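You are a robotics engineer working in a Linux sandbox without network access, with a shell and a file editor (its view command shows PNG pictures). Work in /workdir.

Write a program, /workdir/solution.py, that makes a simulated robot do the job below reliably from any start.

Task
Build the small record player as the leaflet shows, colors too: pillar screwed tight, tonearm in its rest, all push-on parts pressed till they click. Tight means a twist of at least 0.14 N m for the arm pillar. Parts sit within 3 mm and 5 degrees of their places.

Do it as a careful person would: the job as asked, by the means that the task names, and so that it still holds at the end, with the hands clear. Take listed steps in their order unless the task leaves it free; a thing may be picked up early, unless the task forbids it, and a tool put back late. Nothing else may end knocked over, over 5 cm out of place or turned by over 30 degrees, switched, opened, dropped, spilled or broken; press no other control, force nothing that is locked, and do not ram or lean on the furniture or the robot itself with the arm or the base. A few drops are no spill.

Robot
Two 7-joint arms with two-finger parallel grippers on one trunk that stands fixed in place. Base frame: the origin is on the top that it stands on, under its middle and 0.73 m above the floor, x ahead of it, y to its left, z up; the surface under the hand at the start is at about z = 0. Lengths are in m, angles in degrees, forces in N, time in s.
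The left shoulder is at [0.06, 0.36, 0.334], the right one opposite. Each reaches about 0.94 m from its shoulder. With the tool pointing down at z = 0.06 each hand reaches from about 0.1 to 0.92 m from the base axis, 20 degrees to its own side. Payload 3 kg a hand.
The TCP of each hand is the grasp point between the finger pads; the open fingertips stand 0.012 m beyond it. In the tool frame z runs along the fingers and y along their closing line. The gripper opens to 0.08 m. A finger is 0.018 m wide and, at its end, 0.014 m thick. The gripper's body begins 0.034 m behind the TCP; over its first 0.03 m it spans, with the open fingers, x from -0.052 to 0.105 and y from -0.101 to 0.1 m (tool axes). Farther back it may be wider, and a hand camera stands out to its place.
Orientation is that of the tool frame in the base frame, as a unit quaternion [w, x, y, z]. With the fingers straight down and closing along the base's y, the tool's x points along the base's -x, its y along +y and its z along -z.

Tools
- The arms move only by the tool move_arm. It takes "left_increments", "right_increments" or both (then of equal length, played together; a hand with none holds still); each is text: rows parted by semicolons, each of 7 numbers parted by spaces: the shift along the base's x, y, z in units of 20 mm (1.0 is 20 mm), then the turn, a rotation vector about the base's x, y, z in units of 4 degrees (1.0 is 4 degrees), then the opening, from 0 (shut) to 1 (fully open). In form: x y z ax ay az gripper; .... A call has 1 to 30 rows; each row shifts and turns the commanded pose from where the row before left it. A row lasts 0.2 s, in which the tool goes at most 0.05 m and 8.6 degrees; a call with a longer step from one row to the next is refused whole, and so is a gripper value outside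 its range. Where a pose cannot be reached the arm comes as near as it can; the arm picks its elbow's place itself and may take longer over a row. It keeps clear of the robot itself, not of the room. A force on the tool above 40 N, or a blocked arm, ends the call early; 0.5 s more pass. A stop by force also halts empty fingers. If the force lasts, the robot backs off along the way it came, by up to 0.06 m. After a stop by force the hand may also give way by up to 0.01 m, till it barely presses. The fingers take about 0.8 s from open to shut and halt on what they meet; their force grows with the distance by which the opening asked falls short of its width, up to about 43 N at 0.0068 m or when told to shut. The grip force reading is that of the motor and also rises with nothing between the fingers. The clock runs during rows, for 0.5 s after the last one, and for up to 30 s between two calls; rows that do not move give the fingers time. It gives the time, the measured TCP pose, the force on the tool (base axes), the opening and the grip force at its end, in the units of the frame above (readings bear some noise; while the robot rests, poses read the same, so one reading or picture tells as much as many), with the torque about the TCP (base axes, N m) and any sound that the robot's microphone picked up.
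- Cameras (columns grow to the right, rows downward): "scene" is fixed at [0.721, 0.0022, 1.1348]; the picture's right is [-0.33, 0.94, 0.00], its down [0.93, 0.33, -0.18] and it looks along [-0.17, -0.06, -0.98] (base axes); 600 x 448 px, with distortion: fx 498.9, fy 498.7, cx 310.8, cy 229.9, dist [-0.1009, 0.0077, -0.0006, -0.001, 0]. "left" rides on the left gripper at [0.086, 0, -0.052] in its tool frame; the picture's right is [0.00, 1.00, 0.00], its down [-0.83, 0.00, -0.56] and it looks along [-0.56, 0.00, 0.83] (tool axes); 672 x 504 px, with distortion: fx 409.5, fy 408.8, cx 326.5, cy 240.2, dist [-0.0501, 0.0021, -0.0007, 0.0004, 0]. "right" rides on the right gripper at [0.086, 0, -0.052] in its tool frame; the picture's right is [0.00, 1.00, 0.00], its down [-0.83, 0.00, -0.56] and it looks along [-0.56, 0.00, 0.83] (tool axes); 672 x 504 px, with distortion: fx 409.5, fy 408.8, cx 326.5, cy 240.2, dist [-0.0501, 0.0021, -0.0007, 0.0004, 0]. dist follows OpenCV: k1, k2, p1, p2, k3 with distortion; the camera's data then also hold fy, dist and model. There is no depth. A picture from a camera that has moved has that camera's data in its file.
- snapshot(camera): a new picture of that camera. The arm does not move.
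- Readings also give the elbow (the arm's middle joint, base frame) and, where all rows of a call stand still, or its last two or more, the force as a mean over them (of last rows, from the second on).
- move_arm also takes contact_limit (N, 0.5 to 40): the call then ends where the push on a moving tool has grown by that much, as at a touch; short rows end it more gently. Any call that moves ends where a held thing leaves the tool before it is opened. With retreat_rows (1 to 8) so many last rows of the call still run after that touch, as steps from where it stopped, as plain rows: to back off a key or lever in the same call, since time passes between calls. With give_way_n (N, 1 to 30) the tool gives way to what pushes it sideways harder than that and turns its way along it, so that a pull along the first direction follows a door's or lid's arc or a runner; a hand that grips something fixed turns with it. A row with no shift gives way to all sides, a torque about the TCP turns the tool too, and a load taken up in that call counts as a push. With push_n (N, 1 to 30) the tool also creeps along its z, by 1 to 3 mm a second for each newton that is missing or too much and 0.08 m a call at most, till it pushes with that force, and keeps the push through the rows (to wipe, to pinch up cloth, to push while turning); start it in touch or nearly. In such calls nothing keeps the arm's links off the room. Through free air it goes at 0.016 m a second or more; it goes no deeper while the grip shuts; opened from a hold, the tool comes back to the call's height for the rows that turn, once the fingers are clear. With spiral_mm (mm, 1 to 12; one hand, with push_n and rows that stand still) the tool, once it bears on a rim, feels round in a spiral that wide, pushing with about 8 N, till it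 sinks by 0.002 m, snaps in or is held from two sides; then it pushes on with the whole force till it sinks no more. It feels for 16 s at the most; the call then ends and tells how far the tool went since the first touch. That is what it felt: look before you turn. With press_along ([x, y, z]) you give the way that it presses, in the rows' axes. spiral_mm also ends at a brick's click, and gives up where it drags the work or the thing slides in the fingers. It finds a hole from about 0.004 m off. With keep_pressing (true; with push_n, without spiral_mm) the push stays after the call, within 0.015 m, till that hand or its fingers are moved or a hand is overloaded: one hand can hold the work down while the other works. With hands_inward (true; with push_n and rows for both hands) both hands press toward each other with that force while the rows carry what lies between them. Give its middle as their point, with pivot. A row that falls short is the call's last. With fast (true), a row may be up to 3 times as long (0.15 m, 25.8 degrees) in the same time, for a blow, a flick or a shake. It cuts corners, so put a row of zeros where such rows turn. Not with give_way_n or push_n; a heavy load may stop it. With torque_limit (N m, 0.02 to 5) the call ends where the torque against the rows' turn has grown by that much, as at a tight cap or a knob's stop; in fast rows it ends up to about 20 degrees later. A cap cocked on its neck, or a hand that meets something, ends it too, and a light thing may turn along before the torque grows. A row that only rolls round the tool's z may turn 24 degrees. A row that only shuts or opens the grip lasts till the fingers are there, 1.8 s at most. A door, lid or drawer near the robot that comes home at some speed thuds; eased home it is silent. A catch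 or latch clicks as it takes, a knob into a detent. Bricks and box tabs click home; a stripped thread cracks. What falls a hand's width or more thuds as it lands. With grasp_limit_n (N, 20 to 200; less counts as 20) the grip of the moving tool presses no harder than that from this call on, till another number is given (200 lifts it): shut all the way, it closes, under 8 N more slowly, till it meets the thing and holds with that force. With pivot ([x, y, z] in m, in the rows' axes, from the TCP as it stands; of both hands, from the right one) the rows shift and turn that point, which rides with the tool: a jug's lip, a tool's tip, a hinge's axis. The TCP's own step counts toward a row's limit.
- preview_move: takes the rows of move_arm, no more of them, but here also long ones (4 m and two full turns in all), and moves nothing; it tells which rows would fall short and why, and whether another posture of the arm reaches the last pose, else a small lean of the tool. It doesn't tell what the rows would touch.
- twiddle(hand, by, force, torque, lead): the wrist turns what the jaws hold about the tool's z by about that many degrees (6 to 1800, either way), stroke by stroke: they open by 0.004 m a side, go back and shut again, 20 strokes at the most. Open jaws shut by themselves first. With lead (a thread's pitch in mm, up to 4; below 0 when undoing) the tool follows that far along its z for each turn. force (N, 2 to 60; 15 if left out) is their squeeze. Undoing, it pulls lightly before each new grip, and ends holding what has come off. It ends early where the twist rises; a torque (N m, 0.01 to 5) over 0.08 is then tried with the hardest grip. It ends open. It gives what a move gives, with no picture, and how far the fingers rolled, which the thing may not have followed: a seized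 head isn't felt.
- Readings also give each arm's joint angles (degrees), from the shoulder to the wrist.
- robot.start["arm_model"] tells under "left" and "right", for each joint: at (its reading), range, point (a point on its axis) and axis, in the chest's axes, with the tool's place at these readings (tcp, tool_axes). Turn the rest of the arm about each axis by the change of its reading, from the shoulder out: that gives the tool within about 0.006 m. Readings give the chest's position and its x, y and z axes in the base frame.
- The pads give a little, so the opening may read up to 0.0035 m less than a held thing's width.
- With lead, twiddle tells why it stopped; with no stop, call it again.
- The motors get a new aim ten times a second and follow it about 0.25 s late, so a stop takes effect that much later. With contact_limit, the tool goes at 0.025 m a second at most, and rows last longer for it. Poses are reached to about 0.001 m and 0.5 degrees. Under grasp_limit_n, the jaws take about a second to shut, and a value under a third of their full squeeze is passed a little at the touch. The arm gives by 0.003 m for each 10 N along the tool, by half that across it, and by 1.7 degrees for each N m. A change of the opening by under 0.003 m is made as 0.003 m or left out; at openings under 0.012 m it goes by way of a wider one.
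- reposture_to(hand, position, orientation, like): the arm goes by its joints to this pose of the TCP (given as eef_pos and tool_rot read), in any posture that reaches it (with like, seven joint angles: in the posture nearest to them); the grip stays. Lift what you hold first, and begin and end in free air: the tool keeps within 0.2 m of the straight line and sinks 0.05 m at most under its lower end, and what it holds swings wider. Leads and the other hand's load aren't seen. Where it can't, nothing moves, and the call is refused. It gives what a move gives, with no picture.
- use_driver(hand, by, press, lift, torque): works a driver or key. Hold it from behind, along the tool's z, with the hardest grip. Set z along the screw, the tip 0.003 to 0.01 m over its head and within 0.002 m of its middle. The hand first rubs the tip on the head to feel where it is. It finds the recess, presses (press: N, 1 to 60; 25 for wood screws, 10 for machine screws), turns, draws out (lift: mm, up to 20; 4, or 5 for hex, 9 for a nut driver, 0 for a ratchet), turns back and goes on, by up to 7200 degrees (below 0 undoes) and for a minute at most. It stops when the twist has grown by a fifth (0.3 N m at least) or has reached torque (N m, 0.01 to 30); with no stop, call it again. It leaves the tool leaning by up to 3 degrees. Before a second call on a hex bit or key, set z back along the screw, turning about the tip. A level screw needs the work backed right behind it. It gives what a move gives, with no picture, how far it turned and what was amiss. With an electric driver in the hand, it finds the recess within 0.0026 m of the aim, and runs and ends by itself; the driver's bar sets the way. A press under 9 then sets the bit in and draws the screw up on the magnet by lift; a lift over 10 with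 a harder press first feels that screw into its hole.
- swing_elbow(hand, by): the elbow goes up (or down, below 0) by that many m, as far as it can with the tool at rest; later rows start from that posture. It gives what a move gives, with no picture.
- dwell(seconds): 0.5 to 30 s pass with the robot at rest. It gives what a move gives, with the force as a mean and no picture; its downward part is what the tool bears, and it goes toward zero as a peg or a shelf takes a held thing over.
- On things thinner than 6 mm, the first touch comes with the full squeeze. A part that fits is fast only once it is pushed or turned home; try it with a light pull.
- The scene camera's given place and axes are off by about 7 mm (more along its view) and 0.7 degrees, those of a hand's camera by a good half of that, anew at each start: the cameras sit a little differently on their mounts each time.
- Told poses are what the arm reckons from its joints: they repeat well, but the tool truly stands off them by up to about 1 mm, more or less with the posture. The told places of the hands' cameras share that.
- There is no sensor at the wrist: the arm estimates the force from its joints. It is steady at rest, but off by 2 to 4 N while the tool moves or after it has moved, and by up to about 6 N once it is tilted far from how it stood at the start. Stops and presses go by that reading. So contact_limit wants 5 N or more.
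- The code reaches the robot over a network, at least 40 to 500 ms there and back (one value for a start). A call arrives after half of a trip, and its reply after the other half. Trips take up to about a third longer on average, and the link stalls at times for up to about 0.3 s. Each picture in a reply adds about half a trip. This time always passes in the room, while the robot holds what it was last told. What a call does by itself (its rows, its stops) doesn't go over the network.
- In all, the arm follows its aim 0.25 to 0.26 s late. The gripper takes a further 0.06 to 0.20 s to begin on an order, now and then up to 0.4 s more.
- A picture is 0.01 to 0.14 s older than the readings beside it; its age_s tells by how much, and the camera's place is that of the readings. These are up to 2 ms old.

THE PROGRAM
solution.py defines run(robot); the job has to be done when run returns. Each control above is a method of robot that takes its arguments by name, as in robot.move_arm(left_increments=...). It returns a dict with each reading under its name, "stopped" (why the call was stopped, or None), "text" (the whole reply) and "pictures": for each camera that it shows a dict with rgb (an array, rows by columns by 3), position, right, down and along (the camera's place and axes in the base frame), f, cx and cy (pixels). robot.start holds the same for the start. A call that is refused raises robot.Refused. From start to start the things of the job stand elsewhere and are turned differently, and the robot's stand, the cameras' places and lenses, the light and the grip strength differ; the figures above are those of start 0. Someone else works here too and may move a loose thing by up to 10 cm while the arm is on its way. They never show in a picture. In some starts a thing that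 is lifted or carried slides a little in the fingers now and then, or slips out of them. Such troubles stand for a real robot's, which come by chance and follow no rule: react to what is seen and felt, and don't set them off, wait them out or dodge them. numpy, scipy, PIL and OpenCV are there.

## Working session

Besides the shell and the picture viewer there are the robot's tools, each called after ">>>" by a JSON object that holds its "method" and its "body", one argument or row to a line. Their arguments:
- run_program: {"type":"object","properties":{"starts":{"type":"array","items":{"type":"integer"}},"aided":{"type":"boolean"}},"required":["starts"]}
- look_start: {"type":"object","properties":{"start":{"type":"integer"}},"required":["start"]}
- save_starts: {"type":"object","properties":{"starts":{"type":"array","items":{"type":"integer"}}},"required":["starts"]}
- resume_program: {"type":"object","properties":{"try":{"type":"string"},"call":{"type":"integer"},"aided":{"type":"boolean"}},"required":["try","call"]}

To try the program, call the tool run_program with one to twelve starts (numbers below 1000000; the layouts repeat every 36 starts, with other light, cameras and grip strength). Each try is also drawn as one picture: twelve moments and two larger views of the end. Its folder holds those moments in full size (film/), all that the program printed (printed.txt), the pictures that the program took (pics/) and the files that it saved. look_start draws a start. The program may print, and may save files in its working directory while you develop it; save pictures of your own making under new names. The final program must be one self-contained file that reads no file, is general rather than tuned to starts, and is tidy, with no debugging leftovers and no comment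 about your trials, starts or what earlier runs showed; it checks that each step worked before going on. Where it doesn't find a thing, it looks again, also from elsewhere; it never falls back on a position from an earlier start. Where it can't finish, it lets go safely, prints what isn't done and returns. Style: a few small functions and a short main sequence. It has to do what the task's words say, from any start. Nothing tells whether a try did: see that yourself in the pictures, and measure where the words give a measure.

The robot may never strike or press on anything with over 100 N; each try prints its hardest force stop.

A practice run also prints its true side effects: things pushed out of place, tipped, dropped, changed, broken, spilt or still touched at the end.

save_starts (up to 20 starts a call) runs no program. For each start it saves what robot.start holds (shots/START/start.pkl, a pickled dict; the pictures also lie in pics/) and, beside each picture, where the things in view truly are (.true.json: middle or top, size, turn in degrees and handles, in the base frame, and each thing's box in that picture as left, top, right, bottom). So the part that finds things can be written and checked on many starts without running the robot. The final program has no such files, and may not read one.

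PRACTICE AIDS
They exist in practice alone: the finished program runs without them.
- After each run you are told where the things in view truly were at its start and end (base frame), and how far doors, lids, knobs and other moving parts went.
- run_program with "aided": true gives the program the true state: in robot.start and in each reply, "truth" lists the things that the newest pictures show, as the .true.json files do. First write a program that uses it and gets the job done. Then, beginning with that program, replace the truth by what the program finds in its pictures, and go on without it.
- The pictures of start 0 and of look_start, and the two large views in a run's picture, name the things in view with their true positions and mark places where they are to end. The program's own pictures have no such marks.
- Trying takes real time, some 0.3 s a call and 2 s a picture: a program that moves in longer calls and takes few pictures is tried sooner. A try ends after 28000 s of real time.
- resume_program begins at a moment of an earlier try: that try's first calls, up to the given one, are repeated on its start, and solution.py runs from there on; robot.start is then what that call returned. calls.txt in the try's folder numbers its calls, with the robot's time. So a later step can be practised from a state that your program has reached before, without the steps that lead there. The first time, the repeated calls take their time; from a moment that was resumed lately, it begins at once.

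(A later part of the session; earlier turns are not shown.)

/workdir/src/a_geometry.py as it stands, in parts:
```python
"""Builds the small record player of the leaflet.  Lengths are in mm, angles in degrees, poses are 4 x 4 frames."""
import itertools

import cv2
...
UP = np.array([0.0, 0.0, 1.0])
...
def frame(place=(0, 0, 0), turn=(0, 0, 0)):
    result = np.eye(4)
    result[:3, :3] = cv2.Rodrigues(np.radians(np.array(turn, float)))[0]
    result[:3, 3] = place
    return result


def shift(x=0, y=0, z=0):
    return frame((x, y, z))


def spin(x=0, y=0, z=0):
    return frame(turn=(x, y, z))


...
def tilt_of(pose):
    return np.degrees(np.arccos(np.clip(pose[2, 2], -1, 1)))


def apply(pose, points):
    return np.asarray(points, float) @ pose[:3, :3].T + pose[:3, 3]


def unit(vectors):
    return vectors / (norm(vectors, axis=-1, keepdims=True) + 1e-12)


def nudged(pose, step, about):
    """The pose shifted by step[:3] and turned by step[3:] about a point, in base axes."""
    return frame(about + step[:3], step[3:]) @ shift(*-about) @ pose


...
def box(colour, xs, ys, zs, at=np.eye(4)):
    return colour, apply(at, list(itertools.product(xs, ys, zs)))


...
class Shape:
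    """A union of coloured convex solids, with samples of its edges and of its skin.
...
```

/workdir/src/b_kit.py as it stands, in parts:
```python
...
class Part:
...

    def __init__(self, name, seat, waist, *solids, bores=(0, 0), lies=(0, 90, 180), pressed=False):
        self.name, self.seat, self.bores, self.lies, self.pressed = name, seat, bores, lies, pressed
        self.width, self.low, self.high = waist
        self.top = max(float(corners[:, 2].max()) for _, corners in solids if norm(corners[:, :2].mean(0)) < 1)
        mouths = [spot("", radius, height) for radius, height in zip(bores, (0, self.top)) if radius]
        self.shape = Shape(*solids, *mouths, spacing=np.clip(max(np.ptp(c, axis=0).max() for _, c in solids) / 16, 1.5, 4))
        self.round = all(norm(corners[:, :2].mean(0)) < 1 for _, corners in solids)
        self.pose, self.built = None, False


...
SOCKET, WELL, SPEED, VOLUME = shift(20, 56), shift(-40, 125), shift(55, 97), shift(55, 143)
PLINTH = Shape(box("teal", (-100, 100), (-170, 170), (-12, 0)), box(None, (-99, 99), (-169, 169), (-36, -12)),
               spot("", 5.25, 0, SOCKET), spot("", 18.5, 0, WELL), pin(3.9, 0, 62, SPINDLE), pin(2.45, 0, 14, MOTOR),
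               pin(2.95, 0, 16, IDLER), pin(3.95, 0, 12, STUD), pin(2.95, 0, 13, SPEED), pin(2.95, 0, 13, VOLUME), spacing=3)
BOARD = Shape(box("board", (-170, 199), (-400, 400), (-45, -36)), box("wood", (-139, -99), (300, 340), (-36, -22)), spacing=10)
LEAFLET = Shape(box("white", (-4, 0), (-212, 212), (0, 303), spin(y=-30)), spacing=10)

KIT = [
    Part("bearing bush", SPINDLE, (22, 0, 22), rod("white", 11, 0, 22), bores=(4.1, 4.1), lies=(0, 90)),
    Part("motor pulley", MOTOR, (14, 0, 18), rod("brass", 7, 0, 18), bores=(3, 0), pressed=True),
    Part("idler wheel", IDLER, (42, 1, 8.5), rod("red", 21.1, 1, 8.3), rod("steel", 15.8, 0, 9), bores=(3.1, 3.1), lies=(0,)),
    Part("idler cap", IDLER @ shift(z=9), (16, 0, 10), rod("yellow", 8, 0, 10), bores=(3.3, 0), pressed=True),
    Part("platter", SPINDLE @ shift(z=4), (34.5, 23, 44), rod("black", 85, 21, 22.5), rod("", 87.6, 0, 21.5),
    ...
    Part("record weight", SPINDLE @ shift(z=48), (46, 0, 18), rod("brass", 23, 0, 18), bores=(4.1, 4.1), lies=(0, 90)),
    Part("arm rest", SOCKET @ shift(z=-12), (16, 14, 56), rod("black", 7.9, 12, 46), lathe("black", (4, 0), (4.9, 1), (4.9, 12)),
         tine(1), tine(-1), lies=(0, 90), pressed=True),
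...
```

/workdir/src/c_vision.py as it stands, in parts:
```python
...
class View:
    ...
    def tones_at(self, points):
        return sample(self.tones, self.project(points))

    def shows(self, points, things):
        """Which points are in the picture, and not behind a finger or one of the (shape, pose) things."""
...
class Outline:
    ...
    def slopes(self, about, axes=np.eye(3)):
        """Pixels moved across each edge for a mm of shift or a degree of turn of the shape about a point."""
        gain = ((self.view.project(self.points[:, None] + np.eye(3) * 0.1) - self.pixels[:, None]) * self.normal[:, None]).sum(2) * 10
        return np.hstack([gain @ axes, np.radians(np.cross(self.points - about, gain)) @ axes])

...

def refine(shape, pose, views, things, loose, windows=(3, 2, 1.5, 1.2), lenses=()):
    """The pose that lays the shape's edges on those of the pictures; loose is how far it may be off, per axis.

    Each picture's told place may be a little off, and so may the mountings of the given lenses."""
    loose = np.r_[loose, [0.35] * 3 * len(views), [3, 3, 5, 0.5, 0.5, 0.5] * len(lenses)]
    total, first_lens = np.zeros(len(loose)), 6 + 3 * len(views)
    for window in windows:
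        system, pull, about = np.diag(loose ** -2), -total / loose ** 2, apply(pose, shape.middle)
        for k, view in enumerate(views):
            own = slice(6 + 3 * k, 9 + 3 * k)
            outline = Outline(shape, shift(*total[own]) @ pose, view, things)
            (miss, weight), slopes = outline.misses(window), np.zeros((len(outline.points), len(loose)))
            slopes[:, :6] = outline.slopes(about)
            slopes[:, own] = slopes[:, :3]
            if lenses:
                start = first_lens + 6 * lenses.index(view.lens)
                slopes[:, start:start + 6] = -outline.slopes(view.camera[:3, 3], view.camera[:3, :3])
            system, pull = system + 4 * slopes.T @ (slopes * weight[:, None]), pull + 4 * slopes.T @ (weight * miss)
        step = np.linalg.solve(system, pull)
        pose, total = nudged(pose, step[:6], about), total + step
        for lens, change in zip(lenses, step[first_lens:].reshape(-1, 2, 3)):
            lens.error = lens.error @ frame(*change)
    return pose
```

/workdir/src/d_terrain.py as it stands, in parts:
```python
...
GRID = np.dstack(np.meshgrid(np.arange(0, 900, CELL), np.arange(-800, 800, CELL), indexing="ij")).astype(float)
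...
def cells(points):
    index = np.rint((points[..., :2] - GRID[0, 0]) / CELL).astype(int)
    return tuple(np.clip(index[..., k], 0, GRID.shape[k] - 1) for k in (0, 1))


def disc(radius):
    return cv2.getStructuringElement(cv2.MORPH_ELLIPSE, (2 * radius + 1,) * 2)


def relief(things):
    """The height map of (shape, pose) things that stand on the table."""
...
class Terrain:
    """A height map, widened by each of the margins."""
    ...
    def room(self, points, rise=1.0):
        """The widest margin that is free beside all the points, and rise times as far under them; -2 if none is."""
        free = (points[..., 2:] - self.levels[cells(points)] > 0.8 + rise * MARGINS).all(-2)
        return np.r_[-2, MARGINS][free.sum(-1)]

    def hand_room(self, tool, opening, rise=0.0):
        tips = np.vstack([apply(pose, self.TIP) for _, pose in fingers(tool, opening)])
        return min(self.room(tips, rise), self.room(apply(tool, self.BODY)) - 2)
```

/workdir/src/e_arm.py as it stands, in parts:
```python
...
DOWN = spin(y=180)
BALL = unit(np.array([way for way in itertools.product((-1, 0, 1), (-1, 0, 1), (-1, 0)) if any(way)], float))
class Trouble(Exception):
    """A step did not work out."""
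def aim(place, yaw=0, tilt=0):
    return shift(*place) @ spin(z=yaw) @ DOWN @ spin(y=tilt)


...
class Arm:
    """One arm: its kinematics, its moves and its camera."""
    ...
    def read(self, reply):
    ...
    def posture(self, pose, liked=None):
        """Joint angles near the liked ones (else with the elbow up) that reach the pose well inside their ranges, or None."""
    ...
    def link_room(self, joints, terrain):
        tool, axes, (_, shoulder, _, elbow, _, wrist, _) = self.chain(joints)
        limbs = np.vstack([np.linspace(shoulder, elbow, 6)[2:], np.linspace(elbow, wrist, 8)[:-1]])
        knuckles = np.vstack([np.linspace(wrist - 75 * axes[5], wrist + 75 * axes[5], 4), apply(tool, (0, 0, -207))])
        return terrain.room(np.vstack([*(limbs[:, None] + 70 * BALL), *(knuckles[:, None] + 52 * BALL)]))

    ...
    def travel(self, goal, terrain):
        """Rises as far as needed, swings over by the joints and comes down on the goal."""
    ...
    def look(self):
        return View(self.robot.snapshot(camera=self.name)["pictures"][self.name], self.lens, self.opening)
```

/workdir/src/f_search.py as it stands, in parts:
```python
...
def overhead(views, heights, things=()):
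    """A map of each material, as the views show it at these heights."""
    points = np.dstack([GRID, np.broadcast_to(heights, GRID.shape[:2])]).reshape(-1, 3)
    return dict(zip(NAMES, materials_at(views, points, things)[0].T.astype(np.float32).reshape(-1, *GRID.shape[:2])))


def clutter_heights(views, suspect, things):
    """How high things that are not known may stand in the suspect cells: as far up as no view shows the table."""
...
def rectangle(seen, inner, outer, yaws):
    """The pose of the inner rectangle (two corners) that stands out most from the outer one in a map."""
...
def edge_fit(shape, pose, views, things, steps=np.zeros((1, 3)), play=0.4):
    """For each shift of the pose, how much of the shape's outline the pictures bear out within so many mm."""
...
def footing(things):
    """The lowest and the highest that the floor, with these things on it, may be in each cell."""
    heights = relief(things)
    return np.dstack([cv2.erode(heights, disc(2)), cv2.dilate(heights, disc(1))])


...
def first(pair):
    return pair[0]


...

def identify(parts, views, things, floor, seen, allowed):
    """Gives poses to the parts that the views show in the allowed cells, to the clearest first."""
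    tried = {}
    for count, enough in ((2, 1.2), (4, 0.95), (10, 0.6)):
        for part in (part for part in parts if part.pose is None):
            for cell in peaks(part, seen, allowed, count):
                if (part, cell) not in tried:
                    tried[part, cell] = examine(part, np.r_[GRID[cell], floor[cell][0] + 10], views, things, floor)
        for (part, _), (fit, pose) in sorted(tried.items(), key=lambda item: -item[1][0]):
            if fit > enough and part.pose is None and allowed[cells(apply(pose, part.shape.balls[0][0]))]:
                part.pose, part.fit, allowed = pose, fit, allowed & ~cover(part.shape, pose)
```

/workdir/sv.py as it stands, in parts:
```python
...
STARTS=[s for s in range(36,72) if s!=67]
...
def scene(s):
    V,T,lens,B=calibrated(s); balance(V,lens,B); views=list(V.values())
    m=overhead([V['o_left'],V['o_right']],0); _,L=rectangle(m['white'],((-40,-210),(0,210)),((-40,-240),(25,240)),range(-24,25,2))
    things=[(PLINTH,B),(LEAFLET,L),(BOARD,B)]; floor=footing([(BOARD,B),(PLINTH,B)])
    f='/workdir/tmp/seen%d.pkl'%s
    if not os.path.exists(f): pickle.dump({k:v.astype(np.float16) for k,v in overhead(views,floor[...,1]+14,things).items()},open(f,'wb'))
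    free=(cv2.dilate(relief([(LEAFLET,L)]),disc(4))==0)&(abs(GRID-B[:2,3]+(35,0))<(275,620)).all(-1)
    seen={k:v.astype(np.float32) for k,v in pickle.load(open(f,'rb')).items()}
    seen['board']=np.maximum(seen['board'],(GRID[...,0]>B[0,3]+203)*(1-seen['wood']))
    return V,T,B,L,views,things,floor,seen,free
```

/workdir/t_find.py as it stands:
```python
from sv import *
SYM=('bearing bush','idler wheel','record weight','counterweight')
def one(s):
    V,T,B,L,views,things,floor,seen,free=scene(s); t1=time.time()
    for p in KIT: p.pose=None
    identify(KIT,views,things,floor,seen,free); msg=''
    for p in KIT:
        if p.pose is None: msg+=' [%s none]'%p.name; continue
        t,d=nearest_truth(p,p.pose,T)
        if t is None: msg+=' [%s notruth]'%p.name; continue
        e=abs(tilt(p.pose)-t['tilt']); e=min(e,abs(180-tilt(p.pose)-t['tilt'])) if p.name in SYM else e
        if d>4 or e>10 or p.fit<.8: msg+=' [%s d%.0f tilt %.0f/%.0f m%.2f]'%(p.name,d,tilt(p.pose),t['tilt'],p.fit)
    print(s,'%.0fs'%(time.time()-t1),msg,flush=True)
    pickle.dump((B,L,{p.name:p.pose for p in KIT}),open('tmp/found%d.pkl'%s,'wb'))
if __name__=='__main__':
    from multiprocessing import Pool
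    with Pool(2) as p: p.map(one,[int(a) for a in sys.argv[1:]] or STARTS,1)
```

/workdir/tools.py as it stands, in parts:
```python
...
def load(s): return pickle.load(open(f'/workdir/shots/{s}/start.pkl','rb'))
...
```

View /workdir/tmp/a.png

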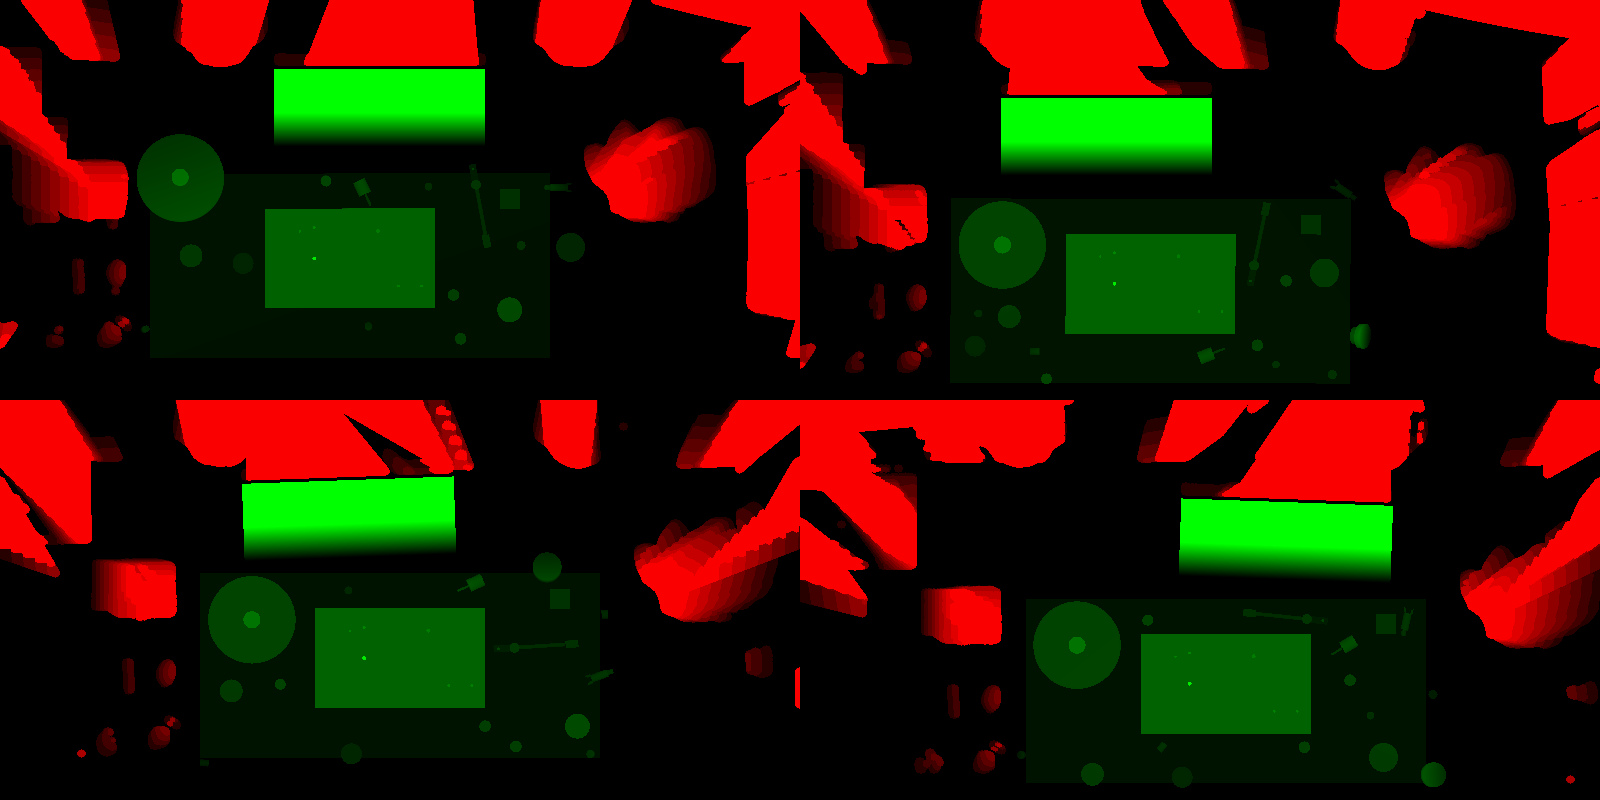

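```bash
cd /workdir && rm -f tmp/*.png && python - <<'EOF'
import pickle,glob,numpy as np
seen={}
for s in range(36,72):
    H={}
    for f in sorted(glob.glob('/workdir/runs/01[012]_start%d/*.pkl'%s),key=lambda f:__import__('os').path.getmtime(f)):
        p=pickle.load(open(f,'rb'))
        for t in p['truth']:
            L=H.setdefault(t['name'],[])
            if all(np.linalg.norm(np.array(t['centre'])-c)>.004 for c,_ in L): L.append((np.array(t['centre']),f.split('/')[-1]))
            seen[t['name']]=(t['size'],t['foot_top_z'])
    for k,L in H.items():
        if len(L)>(2 if 'knob' in k or 'can' in k else 1): print(s,k,L)
print({k:v for k,v in seen.items() if 'a' in k and k not in('player platter','kit tonearm','arm rest','arm pillar','idler cap','pivot cap','speaker unit','speaker grille','bearing bush')})
EOF
cat runs/006*/calls.txt | head -5; ls runs/008*/ | head -30
```

```text
{'player plinth': ([0.34, 0.2, 0.098], [0.009, 0.107]), 'address label': ([0.076, 0.114, 0.0], [0.077, 0.078]), 'brown project board': ([0.8, 0.37, 0.023], [0.0, 0.023]), 'label feeder': ([0.12, 0.118, 0.075], [0.002, 0.077]), 'small record player leaflet': ([0.42, 0.193, 0.265], [0.0, 0.265]), 'carton leaflet': ([0.42, 0.193, 0.265], [0.002, 0.267]), 'pate can': ([0.053, 0.052, 0.03], [0.002, 0.032])}
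1 1.6 s move_arm
2 3.0 s move_arm
3 5.6 s move_arm
4 8.4 s move_arm
5 8.5 s snapshot
bearing bush_done.pkl
bearing bush_held.pkl
bearing bush_pre.pkl
calls.txt
film
film.png
idler wheel_done.pkl
idler wheel_held.pkl
idler wheel_pre.pkl
orange knob_done.pkl
orange knob_held.pkl
orange knob_pre.pkl
pics
printed.txt
solution.py
white knob_done.pkl
white knob_held.pkl
white knob_pre.pkl
```

```bash
cd /workdir
python - <<'EOF'
s=open('src/b_kit.py').read()
s=s.replace('''BOARD = Shape(box("board", (-170, 199), (-400, 400), (-45, -36)), box("wood", (-139, -99), (300, 340), (-36, -22)), spacing=10)
''','''BOARD = Shape(box("board", (-170, 199), (-400, 400), (-45, -36)), spacing=10)
JIG = Shape(box("wood", (-20, 20), (-20, 20), (-14, 0)), spot("", 5.7, 0))
''')
open('src/b_kit.py','w').write(s)
s=open('src/d_terrain.py').read()
s=s.replace("> 0.8 + rise","> 1.3 + rise"); open('src/d_terrain.py','w').write(s)
s=open('src/c_vision.py').read()
s=s.replace("windows=(3, 2, 1.5, 1.2), lenses=()):","windows=(3, 2, 1.5, 1.2), lenses=(), axes=np.eye(3)):").replace("slopes[:, :6] = outline.slopes(about)\n","slopes[:, :6] = outline.slopes(about, axes)\n").replace("shift(*total[own]) @ pose","shift(*axes @ total[own]) @ pose").replace("nudged(pose, step[:6], about)","nudged(pose, np.r_[axes @ step[:3], axes @ step[3:6]], about)")
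open('src/c_vision.py','w').write(s)
s=open('src/e_arm.py').read()
s+='''
    def reaches(self, pose, terrain):
        joints = self.posture(pose)
        return joints is not None and self.link_room(joints, terrain) >= 8

    def tour(self, place, terrain, tilts=(0, 0, 0, 0)):
        """Pictures from four sides, with the tool as near to the place as it can be."""
        views, outward = [], unit((place - self.anchors[0]) * (1, 1, 0))
        turns = (90, 0, -90, -180) if self.joints[6] * self.side < self.limits[6].mean() * self.side else (-180, -90, 0, 90)
        self.grip = 80
        for turn, tilt in zip(turns, tilts):
            yaw = np.degrees(np.arctan2(outward[1], outward[0])) + self.side * turn
            for back, up in sorted(itertools.product(range(0, 121, 30), range(0, 161, 20)), key=sum):
                pose = aim(place - back * outward + (up + 2 * tilt) * UP, yaw, tilt)
                if terrain.hand_room(pose, 80, 1) >= 12 and self.reaches(pose, terrain):
                    self.travel(pose, terrain)
                    views.append(self.look())
                    break
        return views
'''
open('src/e_arm.py','w').write(s)
s=open('sv.py').read().replace("things=[(PLINTH,B),(LEAFLET,L),(BOARD,B)]; floor=footing([(BOARD,B),(PLINTH,B)])","J=(JIG,B@shift(-119,320,-22)); things=[(PLINTH,B),(LEAFLET,L),(BOARD,B),J]; floor=footing([(BOARD,B),(PLINTH,B),J])"); open('sv.py','w').write(s)
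EOF
cat > src/g_bench.py <<'EOF'


# ---------------------------------------------------------------- the work place

class Bench:
    """The two arms and what is known of the table."""

    def __init__(self, robot):
        self.arms = [Arm(robot, name) for name in ("left", "right")]
        self.poses, self.clutter = {}, np.full(GRID.shape[:2], 110, np.float32)

    def things(self, but=None):
        return [*self.poses.items(), *((part.shape, part.pose) for part in KIT if part.pose is not None and part is not but)]

    def terrain(self, but=None):
        return Terrain(np.maximum(relief(self.things(but)), self.clutter))

    def park(self, arm):
        pose = aim((330, 620 * arm.side, 350))
        if norm(arm.tool - pose) > 20:
            arm.travel(pose, self.terrain())

    def use(self, arm):
        """Gets the other arm out of this one's way."""
        self.park(self.arms[1 - self.arms.index(arm)])
        return arm

    def place(self, shape, pose):
        self.poses[shape] = pose
        for part in KIT:
            part.pose = self.poses[PLINTH] @ part.seat if part.built else part.pose

    def refit(self, shape, views, but=None, held=()):
        """Updates the pose of the plinth or the jig from close pictures."""
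        others = [thing for thing in self.things(but) if thing[0] is not shape] + list(held)
        pose = refine(shape, self.poses[shape], views, others, (2, 2, 0.3, 0.01, 0.01, 1), (10, 6, 3, 2, 1.5, 1.2))
        if edge_fit(shape, pose, views, others)[0] < 0.25:
            raise Trouble("the plinth or the jig is not where it was")
        self.place(shape, pose)

    def overview(self):
        """Finds the plinth, the board under it and the leaflet in pictures from high up."""
        for x, y in ((430, 260), (500, 200), (380, 330)):
            views = []
            for arm in self.arms:
                arm.grip = 80
                arm.travel(aim((x, y * arm.side, 420), 0, 30), self.terrain())
                views.append(arm.look())
            seen = overhead(views, 45)
            clear, plinth = rectangle(seen["teal"] + seen["mat"], ((-100, -170), (100, 170)), ((-135, -205), (135, 205)), range(-30, 31, 3))
            if clear > 0.25:
                break
        else:
            raise Trouble("the plinth is not to be seen")
        self.place(PLINTH, shift(z=45.3) @ plinth)
        if BOARD not in self.poses:
            self.balance(views, self.poses[PLINTH])
            _, self.poses[LEAFLET] = rectangle(overhead(views, 0)["white"], ((-40, -210), (0, 210)), ((-40, -240), (25, 240)), range(-24, 25, 2))
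        return views

    def balance(self, views, plinth):
        """Learns each camera's colour cast from the board."""
        points = apply(plinth, BOARD.skin[BOARD.skin[:, 1, 2] > 0.9, 0])
        for arm in self.arms:
            tones = np.vstack([view.tones_at(points[view.shows(points, [(PLINTH, plinth)])]) for view in views if view.lens is arm.lens])
            arm.lens.cast = np.r_[np.median(tones[:, :2], 0) - (0.16, -0.18), np.percentile(tones[:, 2], 70)]

    def survey(self, offset=0):
        """Looks the whole table over, and finds the loose parts and what else stands about."""
        views = self.overview()
        for arm in self.arms[::-1]:
            centre, terrain = self.poses.get(BOARD, self.poses[PLINTH])[:3, 3] * (1, 1, 0) + (offset, 0, 220), self.terrain()
            views += self.use(arm).tour(centre, terrain, (0, 22, 0, 22)) + arm.tour(centre + (0, 330 * arm.side, 10), terrain)
        built = [(part.shape, part.pose) for part in KIT if part.built]
        lenses = () if BOARD in self.poses else [arm.lens for arm in self.arms]
        self.place(PLINTH, refine(PLINTH, self.poses[PLINTH], views, built, (10, 10, 0.5, 0.01, 0.01, 2), (12, 8, 5, 3, 2, 1.5, 1, 1), lenses))
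        if lenses:
            self.poses[BOARD], self.poses[JIG] = self.poses[PLINTH], self.poses[PLINTH] @ shift(-119, 320, -22)
            self.balance(views, self.poses[PLINTH])
        for part in KIT:
            part.pose = part.pose if part.built else None
        self.search([part for part in KIT if not part.built], views)
        unknown = (cv2.dilate(relief(self.things()), disc(3)) == 0) & ~self.beyond()
        self.clutter = cv2.dilate(clutter_heights(views, unknown, list(self.poses.items())), disc(4))

    def beyond(self):
        """The cells past the front edge of the board, which is also that of the table."""
        return GRID[..., 0] > self.poses[BOARD][0, 3] + 203

    def floor(self, but=None):
        return footing([thing for thing in self.things(but) if thing[0] is not LEAFLET])

    def search(self, parts, views, enough=0.6):
        """Looks for these parts all over the pictures."""
        things, floor = self.things(), self.floor()
        seen = overhead(views, floor[..., 1] + 14, things)
        taken = relief([(part.shape, part.pose) for part in KIT if part.pose is not None]) > 0
        seen["board"] = np.maximum(seen["board"], (self.beyond() | taken) * (1 - seen["wood"]))
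        near = (np.abs(GRID - self.poses[BOARD][:2, 3] + (35, 0)) < (275, 640)).all(-1)
        identify(parts, views, things, floor, seen, near & (cv2.dilate(relief([(LEAFLET, self.poses[LEAFLET])]), disc(4)) == 0), enough)
EOF
sed -i 's/def identify(parts, views, things, floor, seen, allowed):/def identify(parts, views, things, floor, seen, allowed, least=0.6):/; s/((2, 1.2), (4, 0.95), (10, 0.6))/((2, 1.2), (4, 0.95), (10, least))/' src/f_search.py
cat > src/h_plan.py <<'EOF'


# ---------------------------------------------------------------- choosing a grasp

Grasp = collections.namedtuple("Grasp", "tool width worth")
Plan = collections.namedtuple("Plan", "arm grasp opening goal host final")


def hold_length(tool, low, high):
    """How much of the part's axis, between two heights, lies between the pads of a tool given in the part's frame."""
    x, _, z = apply(inv(tool), np.arange(low + 0.25, high, 0.5)[:, None] * UP).T
    return 0.5 * ((np.abs(x) < 8.5) & (z > -6) & (z < 11)).sum()


def fits_hand(part, tool, width):
    """Whether the part keeps off the palm, and only its waist meets the pads."""
    x, y, z = np.abs(apply(inv(tool), part.shape.corners) - (0, 0, 3)).T
    return (apply(inv(tool), part.shape.corners)[:, 2] > -31).all() and not ((x < 10.5) & (z < 10) & (y > width / 2 + 0.6)).any()


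def top_grasps(part):
    """Grasps along the part's axis, as it is built in with."""
    width, low, high = part.waists[0]
    tools = [shift(z=tip + 12) @ DOWN for tip in np.arange(low + 1.9, high - 5, 1.5)]
    return [Grasp(spin(z=yaw) @ tool, width, hold_length(tool, low, high) / 2) for tool in tools if fits_hand(part, tool, width)
            for yaw in range(0, 360, 15 if part.round else 180)]


def side_grasps(part, terrain):
    """For each way the fingers can come at the part's waist as it lies, the grasp that holds best."""
    width, low, high = part.waists[-1]
    rise = part.pose[2, :3]
    level = np.degrees(np.arctan2(rise[1], rise[0]))
    grasps = []
    for yaw, tilt in itertools.product(range(0, 360, 30) if abs(rise[2]) > 0.8 else level + np.array([-20, 0, 20, 160, 180, 200]), range(-180, 180, 8)):
        turn, found = DOWN @ spin(y=tilt) @ shift(z=-3), []
        if rise @ spin(z=yaw)[:3, :3] @ turn[:3, 2] > -0.45:
            continue
        for aside, height in itertools.product(np.arange(-7.5, 8, 2.5), np.arange(low - 5, high + 6, 2.5)):
            tool = spin(z=yaw) @ shift(aside, 0, height) @ turn
            held = hold_length(tool, low, high)
            lowest = apply(tool, [(x, 0, z) for x, z in ((7, 12), (-7, 12), (9.4, 9.5), (-9.4, 9.5))])[:, 2].min()
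            if held > 6.5 and (lowest > 1.5 or abs(tilt) > 88):
                found.append(Grasp(tool, width, min(held, 14) / 2 + 0.05 * height - 0.05 * abs(aside)))
        found = (grasp for grasp in sorted(found, key=lambda grasp: -grasp.worth)
                 if terrain.tip_room(part.pose @ grasp.tool, width + 7) >= 0 and fits_hand(part, grasp.tool, width))
        grasps += itertools.islice(found, 1)
    return grasps


def end_grasps(part):
    """Grasps of a lying part from above, by its two ends."""
    up = np.degrees(np.arctan2(part.pose[2, 1], part.pose[2, 0]))
    tools = [spin(z=up) @ shift(depth, aside, part.top / 2) @ spin(x=side) @ spin(y=-90) for depth in (5, 8) for aside in (-5, 0, 5) for side in (90, -90)]
    return [Grasp(tool, part.top, 3 - abs(tool[1, 3]) / 5 - norm(tool[:2, 3]) / 5) for tool in tools] if 60 < tilt_of(part.pose) < 120 else []


def free_spots(bench, part):
    """Level places, clear of pins, holes and other things, where the part can be set down."""
    plinth, board = bench.poses[PLINTH], bench.poses[BOARD]
    edge = part.waists[-1][0] / 2 + 12
    rim = [(x * (100 - edge), y, 0) for x in (-1, 1) for y in range(-135, 136, 45)] + [(x, y * (170 - edge), 0) for x in (-45, 0, 45) for y in (-1, 1)]
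    spots = [*apply(plinth, [spot for spot in rim if norm(spot - WELL[:3, 3]) > 25 + edge]),
             *apply(board, [(x, y, -36) for x in (-70, 10, 90) for y in (-340, -250, 250, 340)])]
    heights = relief(bench.things(part))
    around = [BALL * radius for radius in np.arange(0, part.shape.reach + 8, 2)]
    return [spot for spot in spots if heights[cells(spot + np.vstack(around))].max() < spot[2] + 2]


def stands(bench, part):
    """Goals (pose, host, cost) where the part stands upright."""
    if part.name == "arm rest":
        return [(bench.poses[JIG] @ shift(z=-12) @ spin(z=yaw), JIG, 0) for yaw in range(0, 360, 10)]
    return [(shift(*spot) @ spin(z=yaw), None, 0) for spot in free_spots(bench, part) for yaw in range(0, 360, 30)]


def beds(bench, part, grasp):
    """Goals where the part lies on its side, with the fingers closed level."""
    roll = -np.degrees(np.arctan2(grasp.tool[1, 1], grasp.tool[0, 1])) + (90 if abs(grasp.tool[2, 1]) < 0.5 else 0)
    turns = [spin(y=90) @ spin(z=roll + half) @ shift(*-part.shape.balls[0][0]) for half in ((0, 180) if abs(grasp.tool[2, 1]) < 0.5 else (0, 90, 180, 270))]
    return [(shift(*spot - UP * apply(turn, part.shape.corners)[:, 2].min()) @ spin(z=yaw) @ turn, None, 0)
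            for spot in free_spots(bench, part) for turn in turns if (turn @ grasp.tool)[2, 2] < -0.2 for yaw in range(0, 360, 45)]


def options(bench, part, grasps, goals_of, terrain, liked):
    """The plans that an arm can carry out, best first."""
    def worth(tool, opening):
        key = tool.round(1).tobytes(), opening
        if key not in rooms:
            rooms[key] = terrain.hand_room(tool, opening) if tool[2, 2] < -0.15 else -2
        return 2 * np.log2(1 + rooms[key]) if rooms[key] >= 0 else -np.inf

    def reached(arm, tool):
        key = tool.round(0).tobytes() + tool[:3, :3].round(2).tobytes(), arm
        if key not in reach:
            reach[key] = arm.reaches(tool, terrain) and arm.reaches(shift(z=70) @ tool, terrain)
        return reach[key]

    rooms, reach, ranked = {}, {}, []
    for grasp in grasps:
        start = part.pose @ grasp.tool
        taking = grasp.worth + worth(start, grasp.width + 7)
        arms = [arm for arm in bench.arms if taking > -np.inf and reached(arm, start)]
        for goal, host, cost in goals_of(grasp) if arms else ():
            end = goal @ grasp.tool
            value = taking + worth(end, grasp.width + 7) - cost - norm(end[:2, 3] - start[:2, 3]) / 150 - norm(end[:3, :3] - start[:3, :3]) / 3
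            ranked += [(value + 3 * (arm is liked) - (norm(start[:3, 3] - arm.anchors[0]) + norm(end[:3, 3] - arm.anchors[0])) / 150, arm, grasp, goal, host)
                       for arm in arms if value > -np.inf]
    for _, arm, grasp, goal, host in sorted(ranked, key=first, reverse=True)[:600]:
        if reached(arm, goal @ grasp.tool):
            opening = grasp.width + 7 + min(terrain.hand_room(part.pose @ grasp.tool, grasp.width + 7), 8)
            yield Plan(arm, grasp, min(opening, 80), goal, host, host is PLINTH)


def plan_for(bench, part, liked=None):
    """How to build the part in or, where that takes a new grip, to stand it up or lay it better."""
    terrain, seat = bench.terrain(part), bench.poses[PLINTH] @ part.seat
    seats = [(shift(z=drop) @ seat @ spin(z=yaw), PLINTH, 3 * drop ** 0.5) for drop in ((0,) if part.pressed else (0, 3, 6))
             for yaw in range(0, 360, 15 if part.round else 180 if part.name == "arm rest" else 360)]
    plan = next(options(bench, part, top_grasps(part), lambda grasp: seats, terrain, liked), None)
    if plan is None:
        grasps, upright = side_grasps(part, terrain), stands(bench, part)
        plan = next(options(bench, part, grasps, lambda grasp: upright, terrain, liked), None)
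    if plan is None:
        plan = next(options(bench, part, grasps + end_grasps(part), lambda grasp: beds(bench, part, grasp), terrain, liked), None)
    return plan
EOF
python - <<'EOF'
s=open('src/a_geometry.py').read().replace("import itertools\n","import collections\nimport itertools\n"); open('src/a_geometry.py','w').write(s)
s=open('src/d_terrain.py').read()
a=s.index("    def hand_room")
s=s[:a]+'''    def tip_room(self, tool, opening, rise=0.0):
        return self.room(apply(tool, np.vstack([(self.TIP + (0, opening / 2, 0)) * (1, side, 1) for side in (1, -1)])), rise)

    def hand_room(self, tool, opening, rise=0.0):
        return min(self.tip_room(tool, opening, rise), self.room(apply(tool, self.BODY)) - 2)
'''
open('src/d_terrain.py','w').write(s)
s=open('src/b_kit.py').read()
s=s.replace("        self.width, self.low, self.high = waist\n","        self.waists = np.reshape(waists, (-1, 3))\n").replace("seat, waist, *solids","seat, waists, *solids").replace("SOCKET @ shift(z=-12), (16, 14, 56),","SOCKET @ shift(z=-12), ((19, 38, 56), (16, 14, 45)),")
open('src/b_kit.py','w').write(s)
EOF
cat > t_plan.py <<'EOF'
from sv import *
class Rob: pass
def bench_of(s):
    r=Rob(); r.start=load(s%36); b=Bench(r)
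    V,T,B,L,views,things,floor,seen,free=scene(s); _,_,P=pickle.load(open('tmp/found%d.pkl'%s,'rb'))
    b.poses=dict(things)
    for p in KIT: p.pose,p.built=P[p.name],False
    f='tmp/clut%d.pkl'%s
    if not os.path.exists(f): pickle.dump(cv2.dilate(clutter_heights(views,(cv2.dilate(relief(b.things()),disc(3))==0)&~b.beyond(),things),disc(4)),open(f,'wb'))
    b.clutter=pickle.load(open(f,'rb')); return b
def one(s):
    b=bench_of(s); msg=''; T0=time.time()
    for p in KIT:
        if p.pose is None: msg+=' [%s unseen]'%p.name; continue
        steps=[]; t0=time.time(); tl=tilt(p.pose)
        for k in range(4):
            plan=plan_for(b,p)
            if plan is None: steps.append('NONE'); break
            ter=b.terrain(p); a,e=p.pose@plan.grasp.tool,plan.goal@plan.grasp.tool
            steps.append('%s%s%d>%d r%d,%d'%(plan.arm.name[0],'=' if plan.final else '|' if plan.goal[2,2]>.9 else '_',180-tilt(a),180-tilt(e),ter.hand_room(a,plan.grasp.width+7),ter.hand_room(e,plan.grasp.width+7)))
            if plan.final: break
            p.pose=plan.goal
        if len(steps)>1 or 'NONE' in steps or ' r0' in steps[0] or VERB: msg+=' [%s %d: %s]'%(p.name.split()[-1],tl,' '.join(steps if VERB or ' r0' in steps[-1] or steps[-1][1]!='=' else steps[:-1]))
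        p.built=True; p.pose=b.poses[PLINTH]@p.seat
    print(s,'%.0fs'%(time.time()-T0),msg,flush=True)
VERB=len(sys.argv)==2
if __name__=='__main__':
    from multiprocessing import Pool
    with Pool(2) as p: p.map(one,[int(a) for a in sys.argv[1:]] or STARTS,1)
EOF
cat tmp/find.log; export OMP_NUM_THREADS=1 OPENBLAS_NUM_THREADS=1;  timeout 400 python t_plan.py 36
```

```text
37 57s 
36 74s 
38 63s 
36 73s  [bush 0: r=0>0 r12,2] [pulley 90: r_25>26 r22,22 r_9>9 r22,22 r_9>9 r22,22 r_9>9 r22,22] [wheel 0: r=0>0 r22,8] [cap 0: NONE] [platter 0: l=0>0 r22,12] [weight 0: r=0>0 r22,14] [rest 89: l_0>0 r0,22 l|22>67 r2,2 r=0>0 r22,6] [pillar 89: l|29>59 r6,22 l=0>0 r22,22] [tonearm 0: r=0>0 r6,8] [counterweight 0: l=0>0 r22,8] [cap 0: l=0>0 r22,8] [speaker 35: l=35>0 r2,6] [knob 0: r=0>0 r8,8] [knob 0: l=0>0 r22,6] [grille 12: l=12>0 r22,4]
```

```bash
cd /workdir; ps aux | grep t_find | head -3; cat tmp/find.log; export OMP_NUM_THREADS=1 OPENBLAS_NUM_THREADS=1; cat > t_p2.py <<'EOF'
from t_plan import *
b=bench_of(36); K['bearing bush'].built=True; b.place(PLINTH,b.poses[PLINTH]); p=K['motor pulley']; ter=b.terrain(p)
G=side_grasps(p,ter); goals=stands(b,p); print(len(G),len(goals))
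for g in G:
    if abs((p.pose@g.tool)[2,1])>.1: continue
    R=[ter.hand_room(q@g.tool,21) for q,_,_ in goals]
    print('tau %.0f'%np.degrees(np.arctan2(g.tool[2,0],-g.tool[2,2])),g.tool[:3,3],'w %.1f'%g.worth,'pick',round(180-tilt(p.pose@g.tool)),ter.hand_room(p.pose@g.tool,21),'place',max(R),sum(r>=0 for r in R))
for n in ('motor pulley','idler wheel'): K[n].built=True
b.place(PLINTH,b.poses[PLINTH]); p=K['idler cap']; ter=b.terrain(p); print(p.pose,[(g.tool[2,3],ter.tip_room(p.pose@g.tool,23),ter.hand_room(p.pose@g.tool,23),ter.hand_room(b.poses[PLINTH]@p.seat@g.tool,23)) for g in top_grasps(p)[::4]])
EOF
python t_p2.py
```

```text
37 57s 
36 74s 
38 63s 
39 86s 
40 93s 
26 300
tau 28 [-8.91  0.   17.65] w 4.4 pick 62 -4 place 22 219
tau 36 [-9.26  0.   17.43] w 4.1 pick 54 -4 place 22 196
tau 44 [-9.58  0.   17.16] w 3.9 pick 46 -4 place 22 170
tau 76 [-10.41   0.    13.23] w 4.5 pick 14 -4 place 2 10
tau 84 [-7.98  0.   12.81] w 7.4 pick 6 0 place -4 0
tau 92 [-8.   0.  12.4] w 7.4 pick 2 6 place -4 0
tau 100 [-10.45   0.    11.98] w 5.8 pick 10 12 place -4 0
tau 108 [-10.35   0.    14.07] w 5.1 pick 18 12 place -4 0
tau 116 [-10.2    0.    13.68] w 4.9 pick 26 22 place -4 0
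tau 124 [-9.99  0.   13.32] w 4.4 pick 34 12 place -4 0
tau 132 [-9.73  0.   10.49] w 4.2 pick 42 2 place -4 0
tau 140 [-9.43  0.   10.2 ] w 4.5 pick 50 -4 place -4 0
tau 148 [-9.09  0.    9.96] w 4.5 pick 58 -4 place -4 0
tau -148 [-9.09  0.    9.96] w 4.5 pick 58 -4 place -4 0
tau -140 [-9.43  0.   10.2 ] w 4.5 pick 50 -4 place -4 0
tau -132 [-9.73  0.   10.49] w 4.2 pick 42 -4 place -4 0
tau -124 [-9.99  0.   13.32] w 4.4 pick 34 -4 place -4 0
tau -116 [-10.2    0.    13.68] w 4.9 pick 26 6 place -4 0
tau -108 [-10.35   0.    14.07] w 5.1 pick 18 12 place -4 0
tau -100 [-10.45   0.    11.98] w 5.8 pick 10 12 place -4 0
tau -92 [-8.   0.  12.4] w 7.4 pick 2 6 place -4 0
tau -84 [-7.98  0.   12.81] w 7.4 pick 6 0 place -4 0
tau -76 [-10.41   0.    13.23] w 4.5 pick 14 -4 place -4 0
tau -44 [-9.58  0.   17.16] w 3.9 pick 46 -4 place 12 61
tau -36 [-9.26  0.   17.43] w 4.1 pick 54 -4 place 22 88
tau -28 [-8.91  0.   17.65] w 4.4 pick 62 -4 place 22 187
[[   1.     -0.      0.    403.64]
 [   0.      1.      0.   -461.04]
 [  -0.     -0.      1.      0.06]
 [   0.      0.      0.      1.  ]] [(np.float64(13.9), np.int64(-2), np.int64(-4), np.int64(-2)), (np.float64(13.9), np.int64(-2), np.int64(-4), np.int64(2)), (np.float64(13.9), np.int64(-2), np.int64(-4), np.int64(2)), (np.float64(13.9), np.int64(-2), np.int64(-4), np.int64(-2)), (np.float64(13.9), np.int64(-2), np.int64(-4), np.int64(2)), (np.float64(13.9), np.int64(-2), np.int64(-4), np.int64(2)), (np.float64(15.4), np.int64(-2), np.int64(-4), np.int64(-2)), (np.float64(15.4), np.int64(-2), np.int64(-4), np.int64(2)), (np.float64(15.4), np.int64(-2), np.int64(-4), np.int64(2)), (np.float64(15.4), np.int64(-2), np.int64(-4), np.int64(-2)), (np.float64(15.4), np.int64(-2), np.int64(-4), np.int64(2)), (np.float64(15.4),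 np.int64(-2), np.int64(-4), np.int64(2)), (np.float64(16.9), np.int64(-2), np.int64(-4), np.int64(-2)), (np.float64(16.9), np.int64(-2), np.int64(-4), np.int64(2)), (np.float64(16.9), np.int64(-2), np.int64(-4), np.int64(2)), (np.float64(16.9), np.int64(-2), np.int64(-4), np.int64(-2)), (np.float64(16.9), np.int64(-2), np.int64(-4), np.int64(2)), (np.float64(16.9), np.int64(-2), np.int64(-4), np.int64(2))]
```

```bash
cd /workdir && export OMP_NUM_THREADS=1 OPENBLAS_NUM_THREADS=1; cat > t_p2.py <<'EOF'
from t_plan import *
b=bench_of(36); L,R=b.arms; ter=b.terrain(K['platter']); print(R.limits.T)
for x in (280,320,356,389,420,460):
    for z in (25,95,200):
        j=R.posture(aim((x,-350,z)))
        R.slack,old=(lambda j:99),R.slack; j2=R.posture(aim((x,-350,z))); R.slack=old
        print(x,z,j is not None,j2,None if j2 is None else R.link_room(j2,ter))
p=K['idler cap']; print(b.poses[BOARD][:3,3]); i,j=cells(p.pose[:3,3]); print(b.clutter[i-8:i+9:2,j-8:j+9].astype(int)); print(relief(b.things(p))[i,j-8:j+9])
EOF
python t_p2.py
```

```text
[[-164.  -99. -164.    6. -164.  -33. -209.]
 [ 164.   99.  164.  174.  164.  179.  119.]]
280 25 True [  2.98  12.57  -0.56 182.04  -0.48 -14.6    2.9 ] 14
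280 95 False [  2.61 -20.16  -0.19 187.66  -0.29  12.51   2.73] 24
280 200 False [  2.56 -58.07   0.   184.91   0.01  53.17   2.56] 24
320 25 True [  2.25  12.68  -0.14 176.18  -0.19  -8.85   2.31] 24
320 95 False [  2.41 -12.62  -0.41 180.59  -0.42  12.04   2.43] 24
320 200 False [  2.33 -43.53  -0.24 178.49  -0.23  45.05   2.32] 24
356 25 True [  1.84  13.78   0.44 170.62   1.38  -4.39   0.9 ] 24
356 95 False [  2.43  -7.25  -0.65 174.34  -0.36  12.91   2.15] 24
356 200 False [  2.22 -33.53  -0.41 172.59  -0.34  40.94   2.14] 24
389 25 True [  2.08  15.33   0.06 165.33   1.63  -0.65   0.51] 24
389 95 False [  2.45  -2.9   -0.79 168.61  -0.16  14.3    1.83] 24
389 200 False [  2.16 -25.93  -0.53 167.08  -0.37  38.86   1.98] 24
420 25 True [  2.19  17.11  -0.25 160.21   1.52   2.69   0.44] 24
420 95 True [  2.36   0.91  -0.79 163.18   0.05  15.92   1.54] 24
420 200 True [  2.1  -19.7   -0.6  161.8   -0.32  37.9    1.8 ] 24
460 25 True [  2.01  19.77  -0.37 153.4    1.04   6.84   0.64] 24
460 95 True [  2.28   5.59  -0.82 156.05   0.25  18.36   1.23] 24
460 200 True [  2.   -12.52  -0.62 154.82  -0.22  37.7    1.57] 24
[466.74 -49.68  45.72]
[[0 0 0 0 0 0 0 0 0 0 0 0 0 0 0 0 0]
 [0 0 0 0 0 0 0 0 0 0 0 0 0 0 0 0 0]
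 [0 0 0 0 0 0 0 0 0 0 0 0 0 0 0 0 0]
 [0 0 0 0 0 0 0 0 0 0 0 0 0 0 0 0 0]
 [0 0 0 0 0 0 0 0 0 0 0 0 0 0 0 0 0]
 [0 0 0 0 0 0 0 0 0 0 0 0 0 0 0 0 0]
 [0 0 0 0 0 0 0 0 0 0 0 0 0 0 0 0 0]
 [0 0 0 0 0 0 0 0 0 0 0 0 0 0 0 0 0]
 [0 0 0 0 0 0 0 0 0 0 0 0 0 0 0 0 0]]
[0.   0.   0.   0.   0.   0.   0.   0.   0.   0.   0.   0.   0.   0.   0.   9.79 9.79]
```

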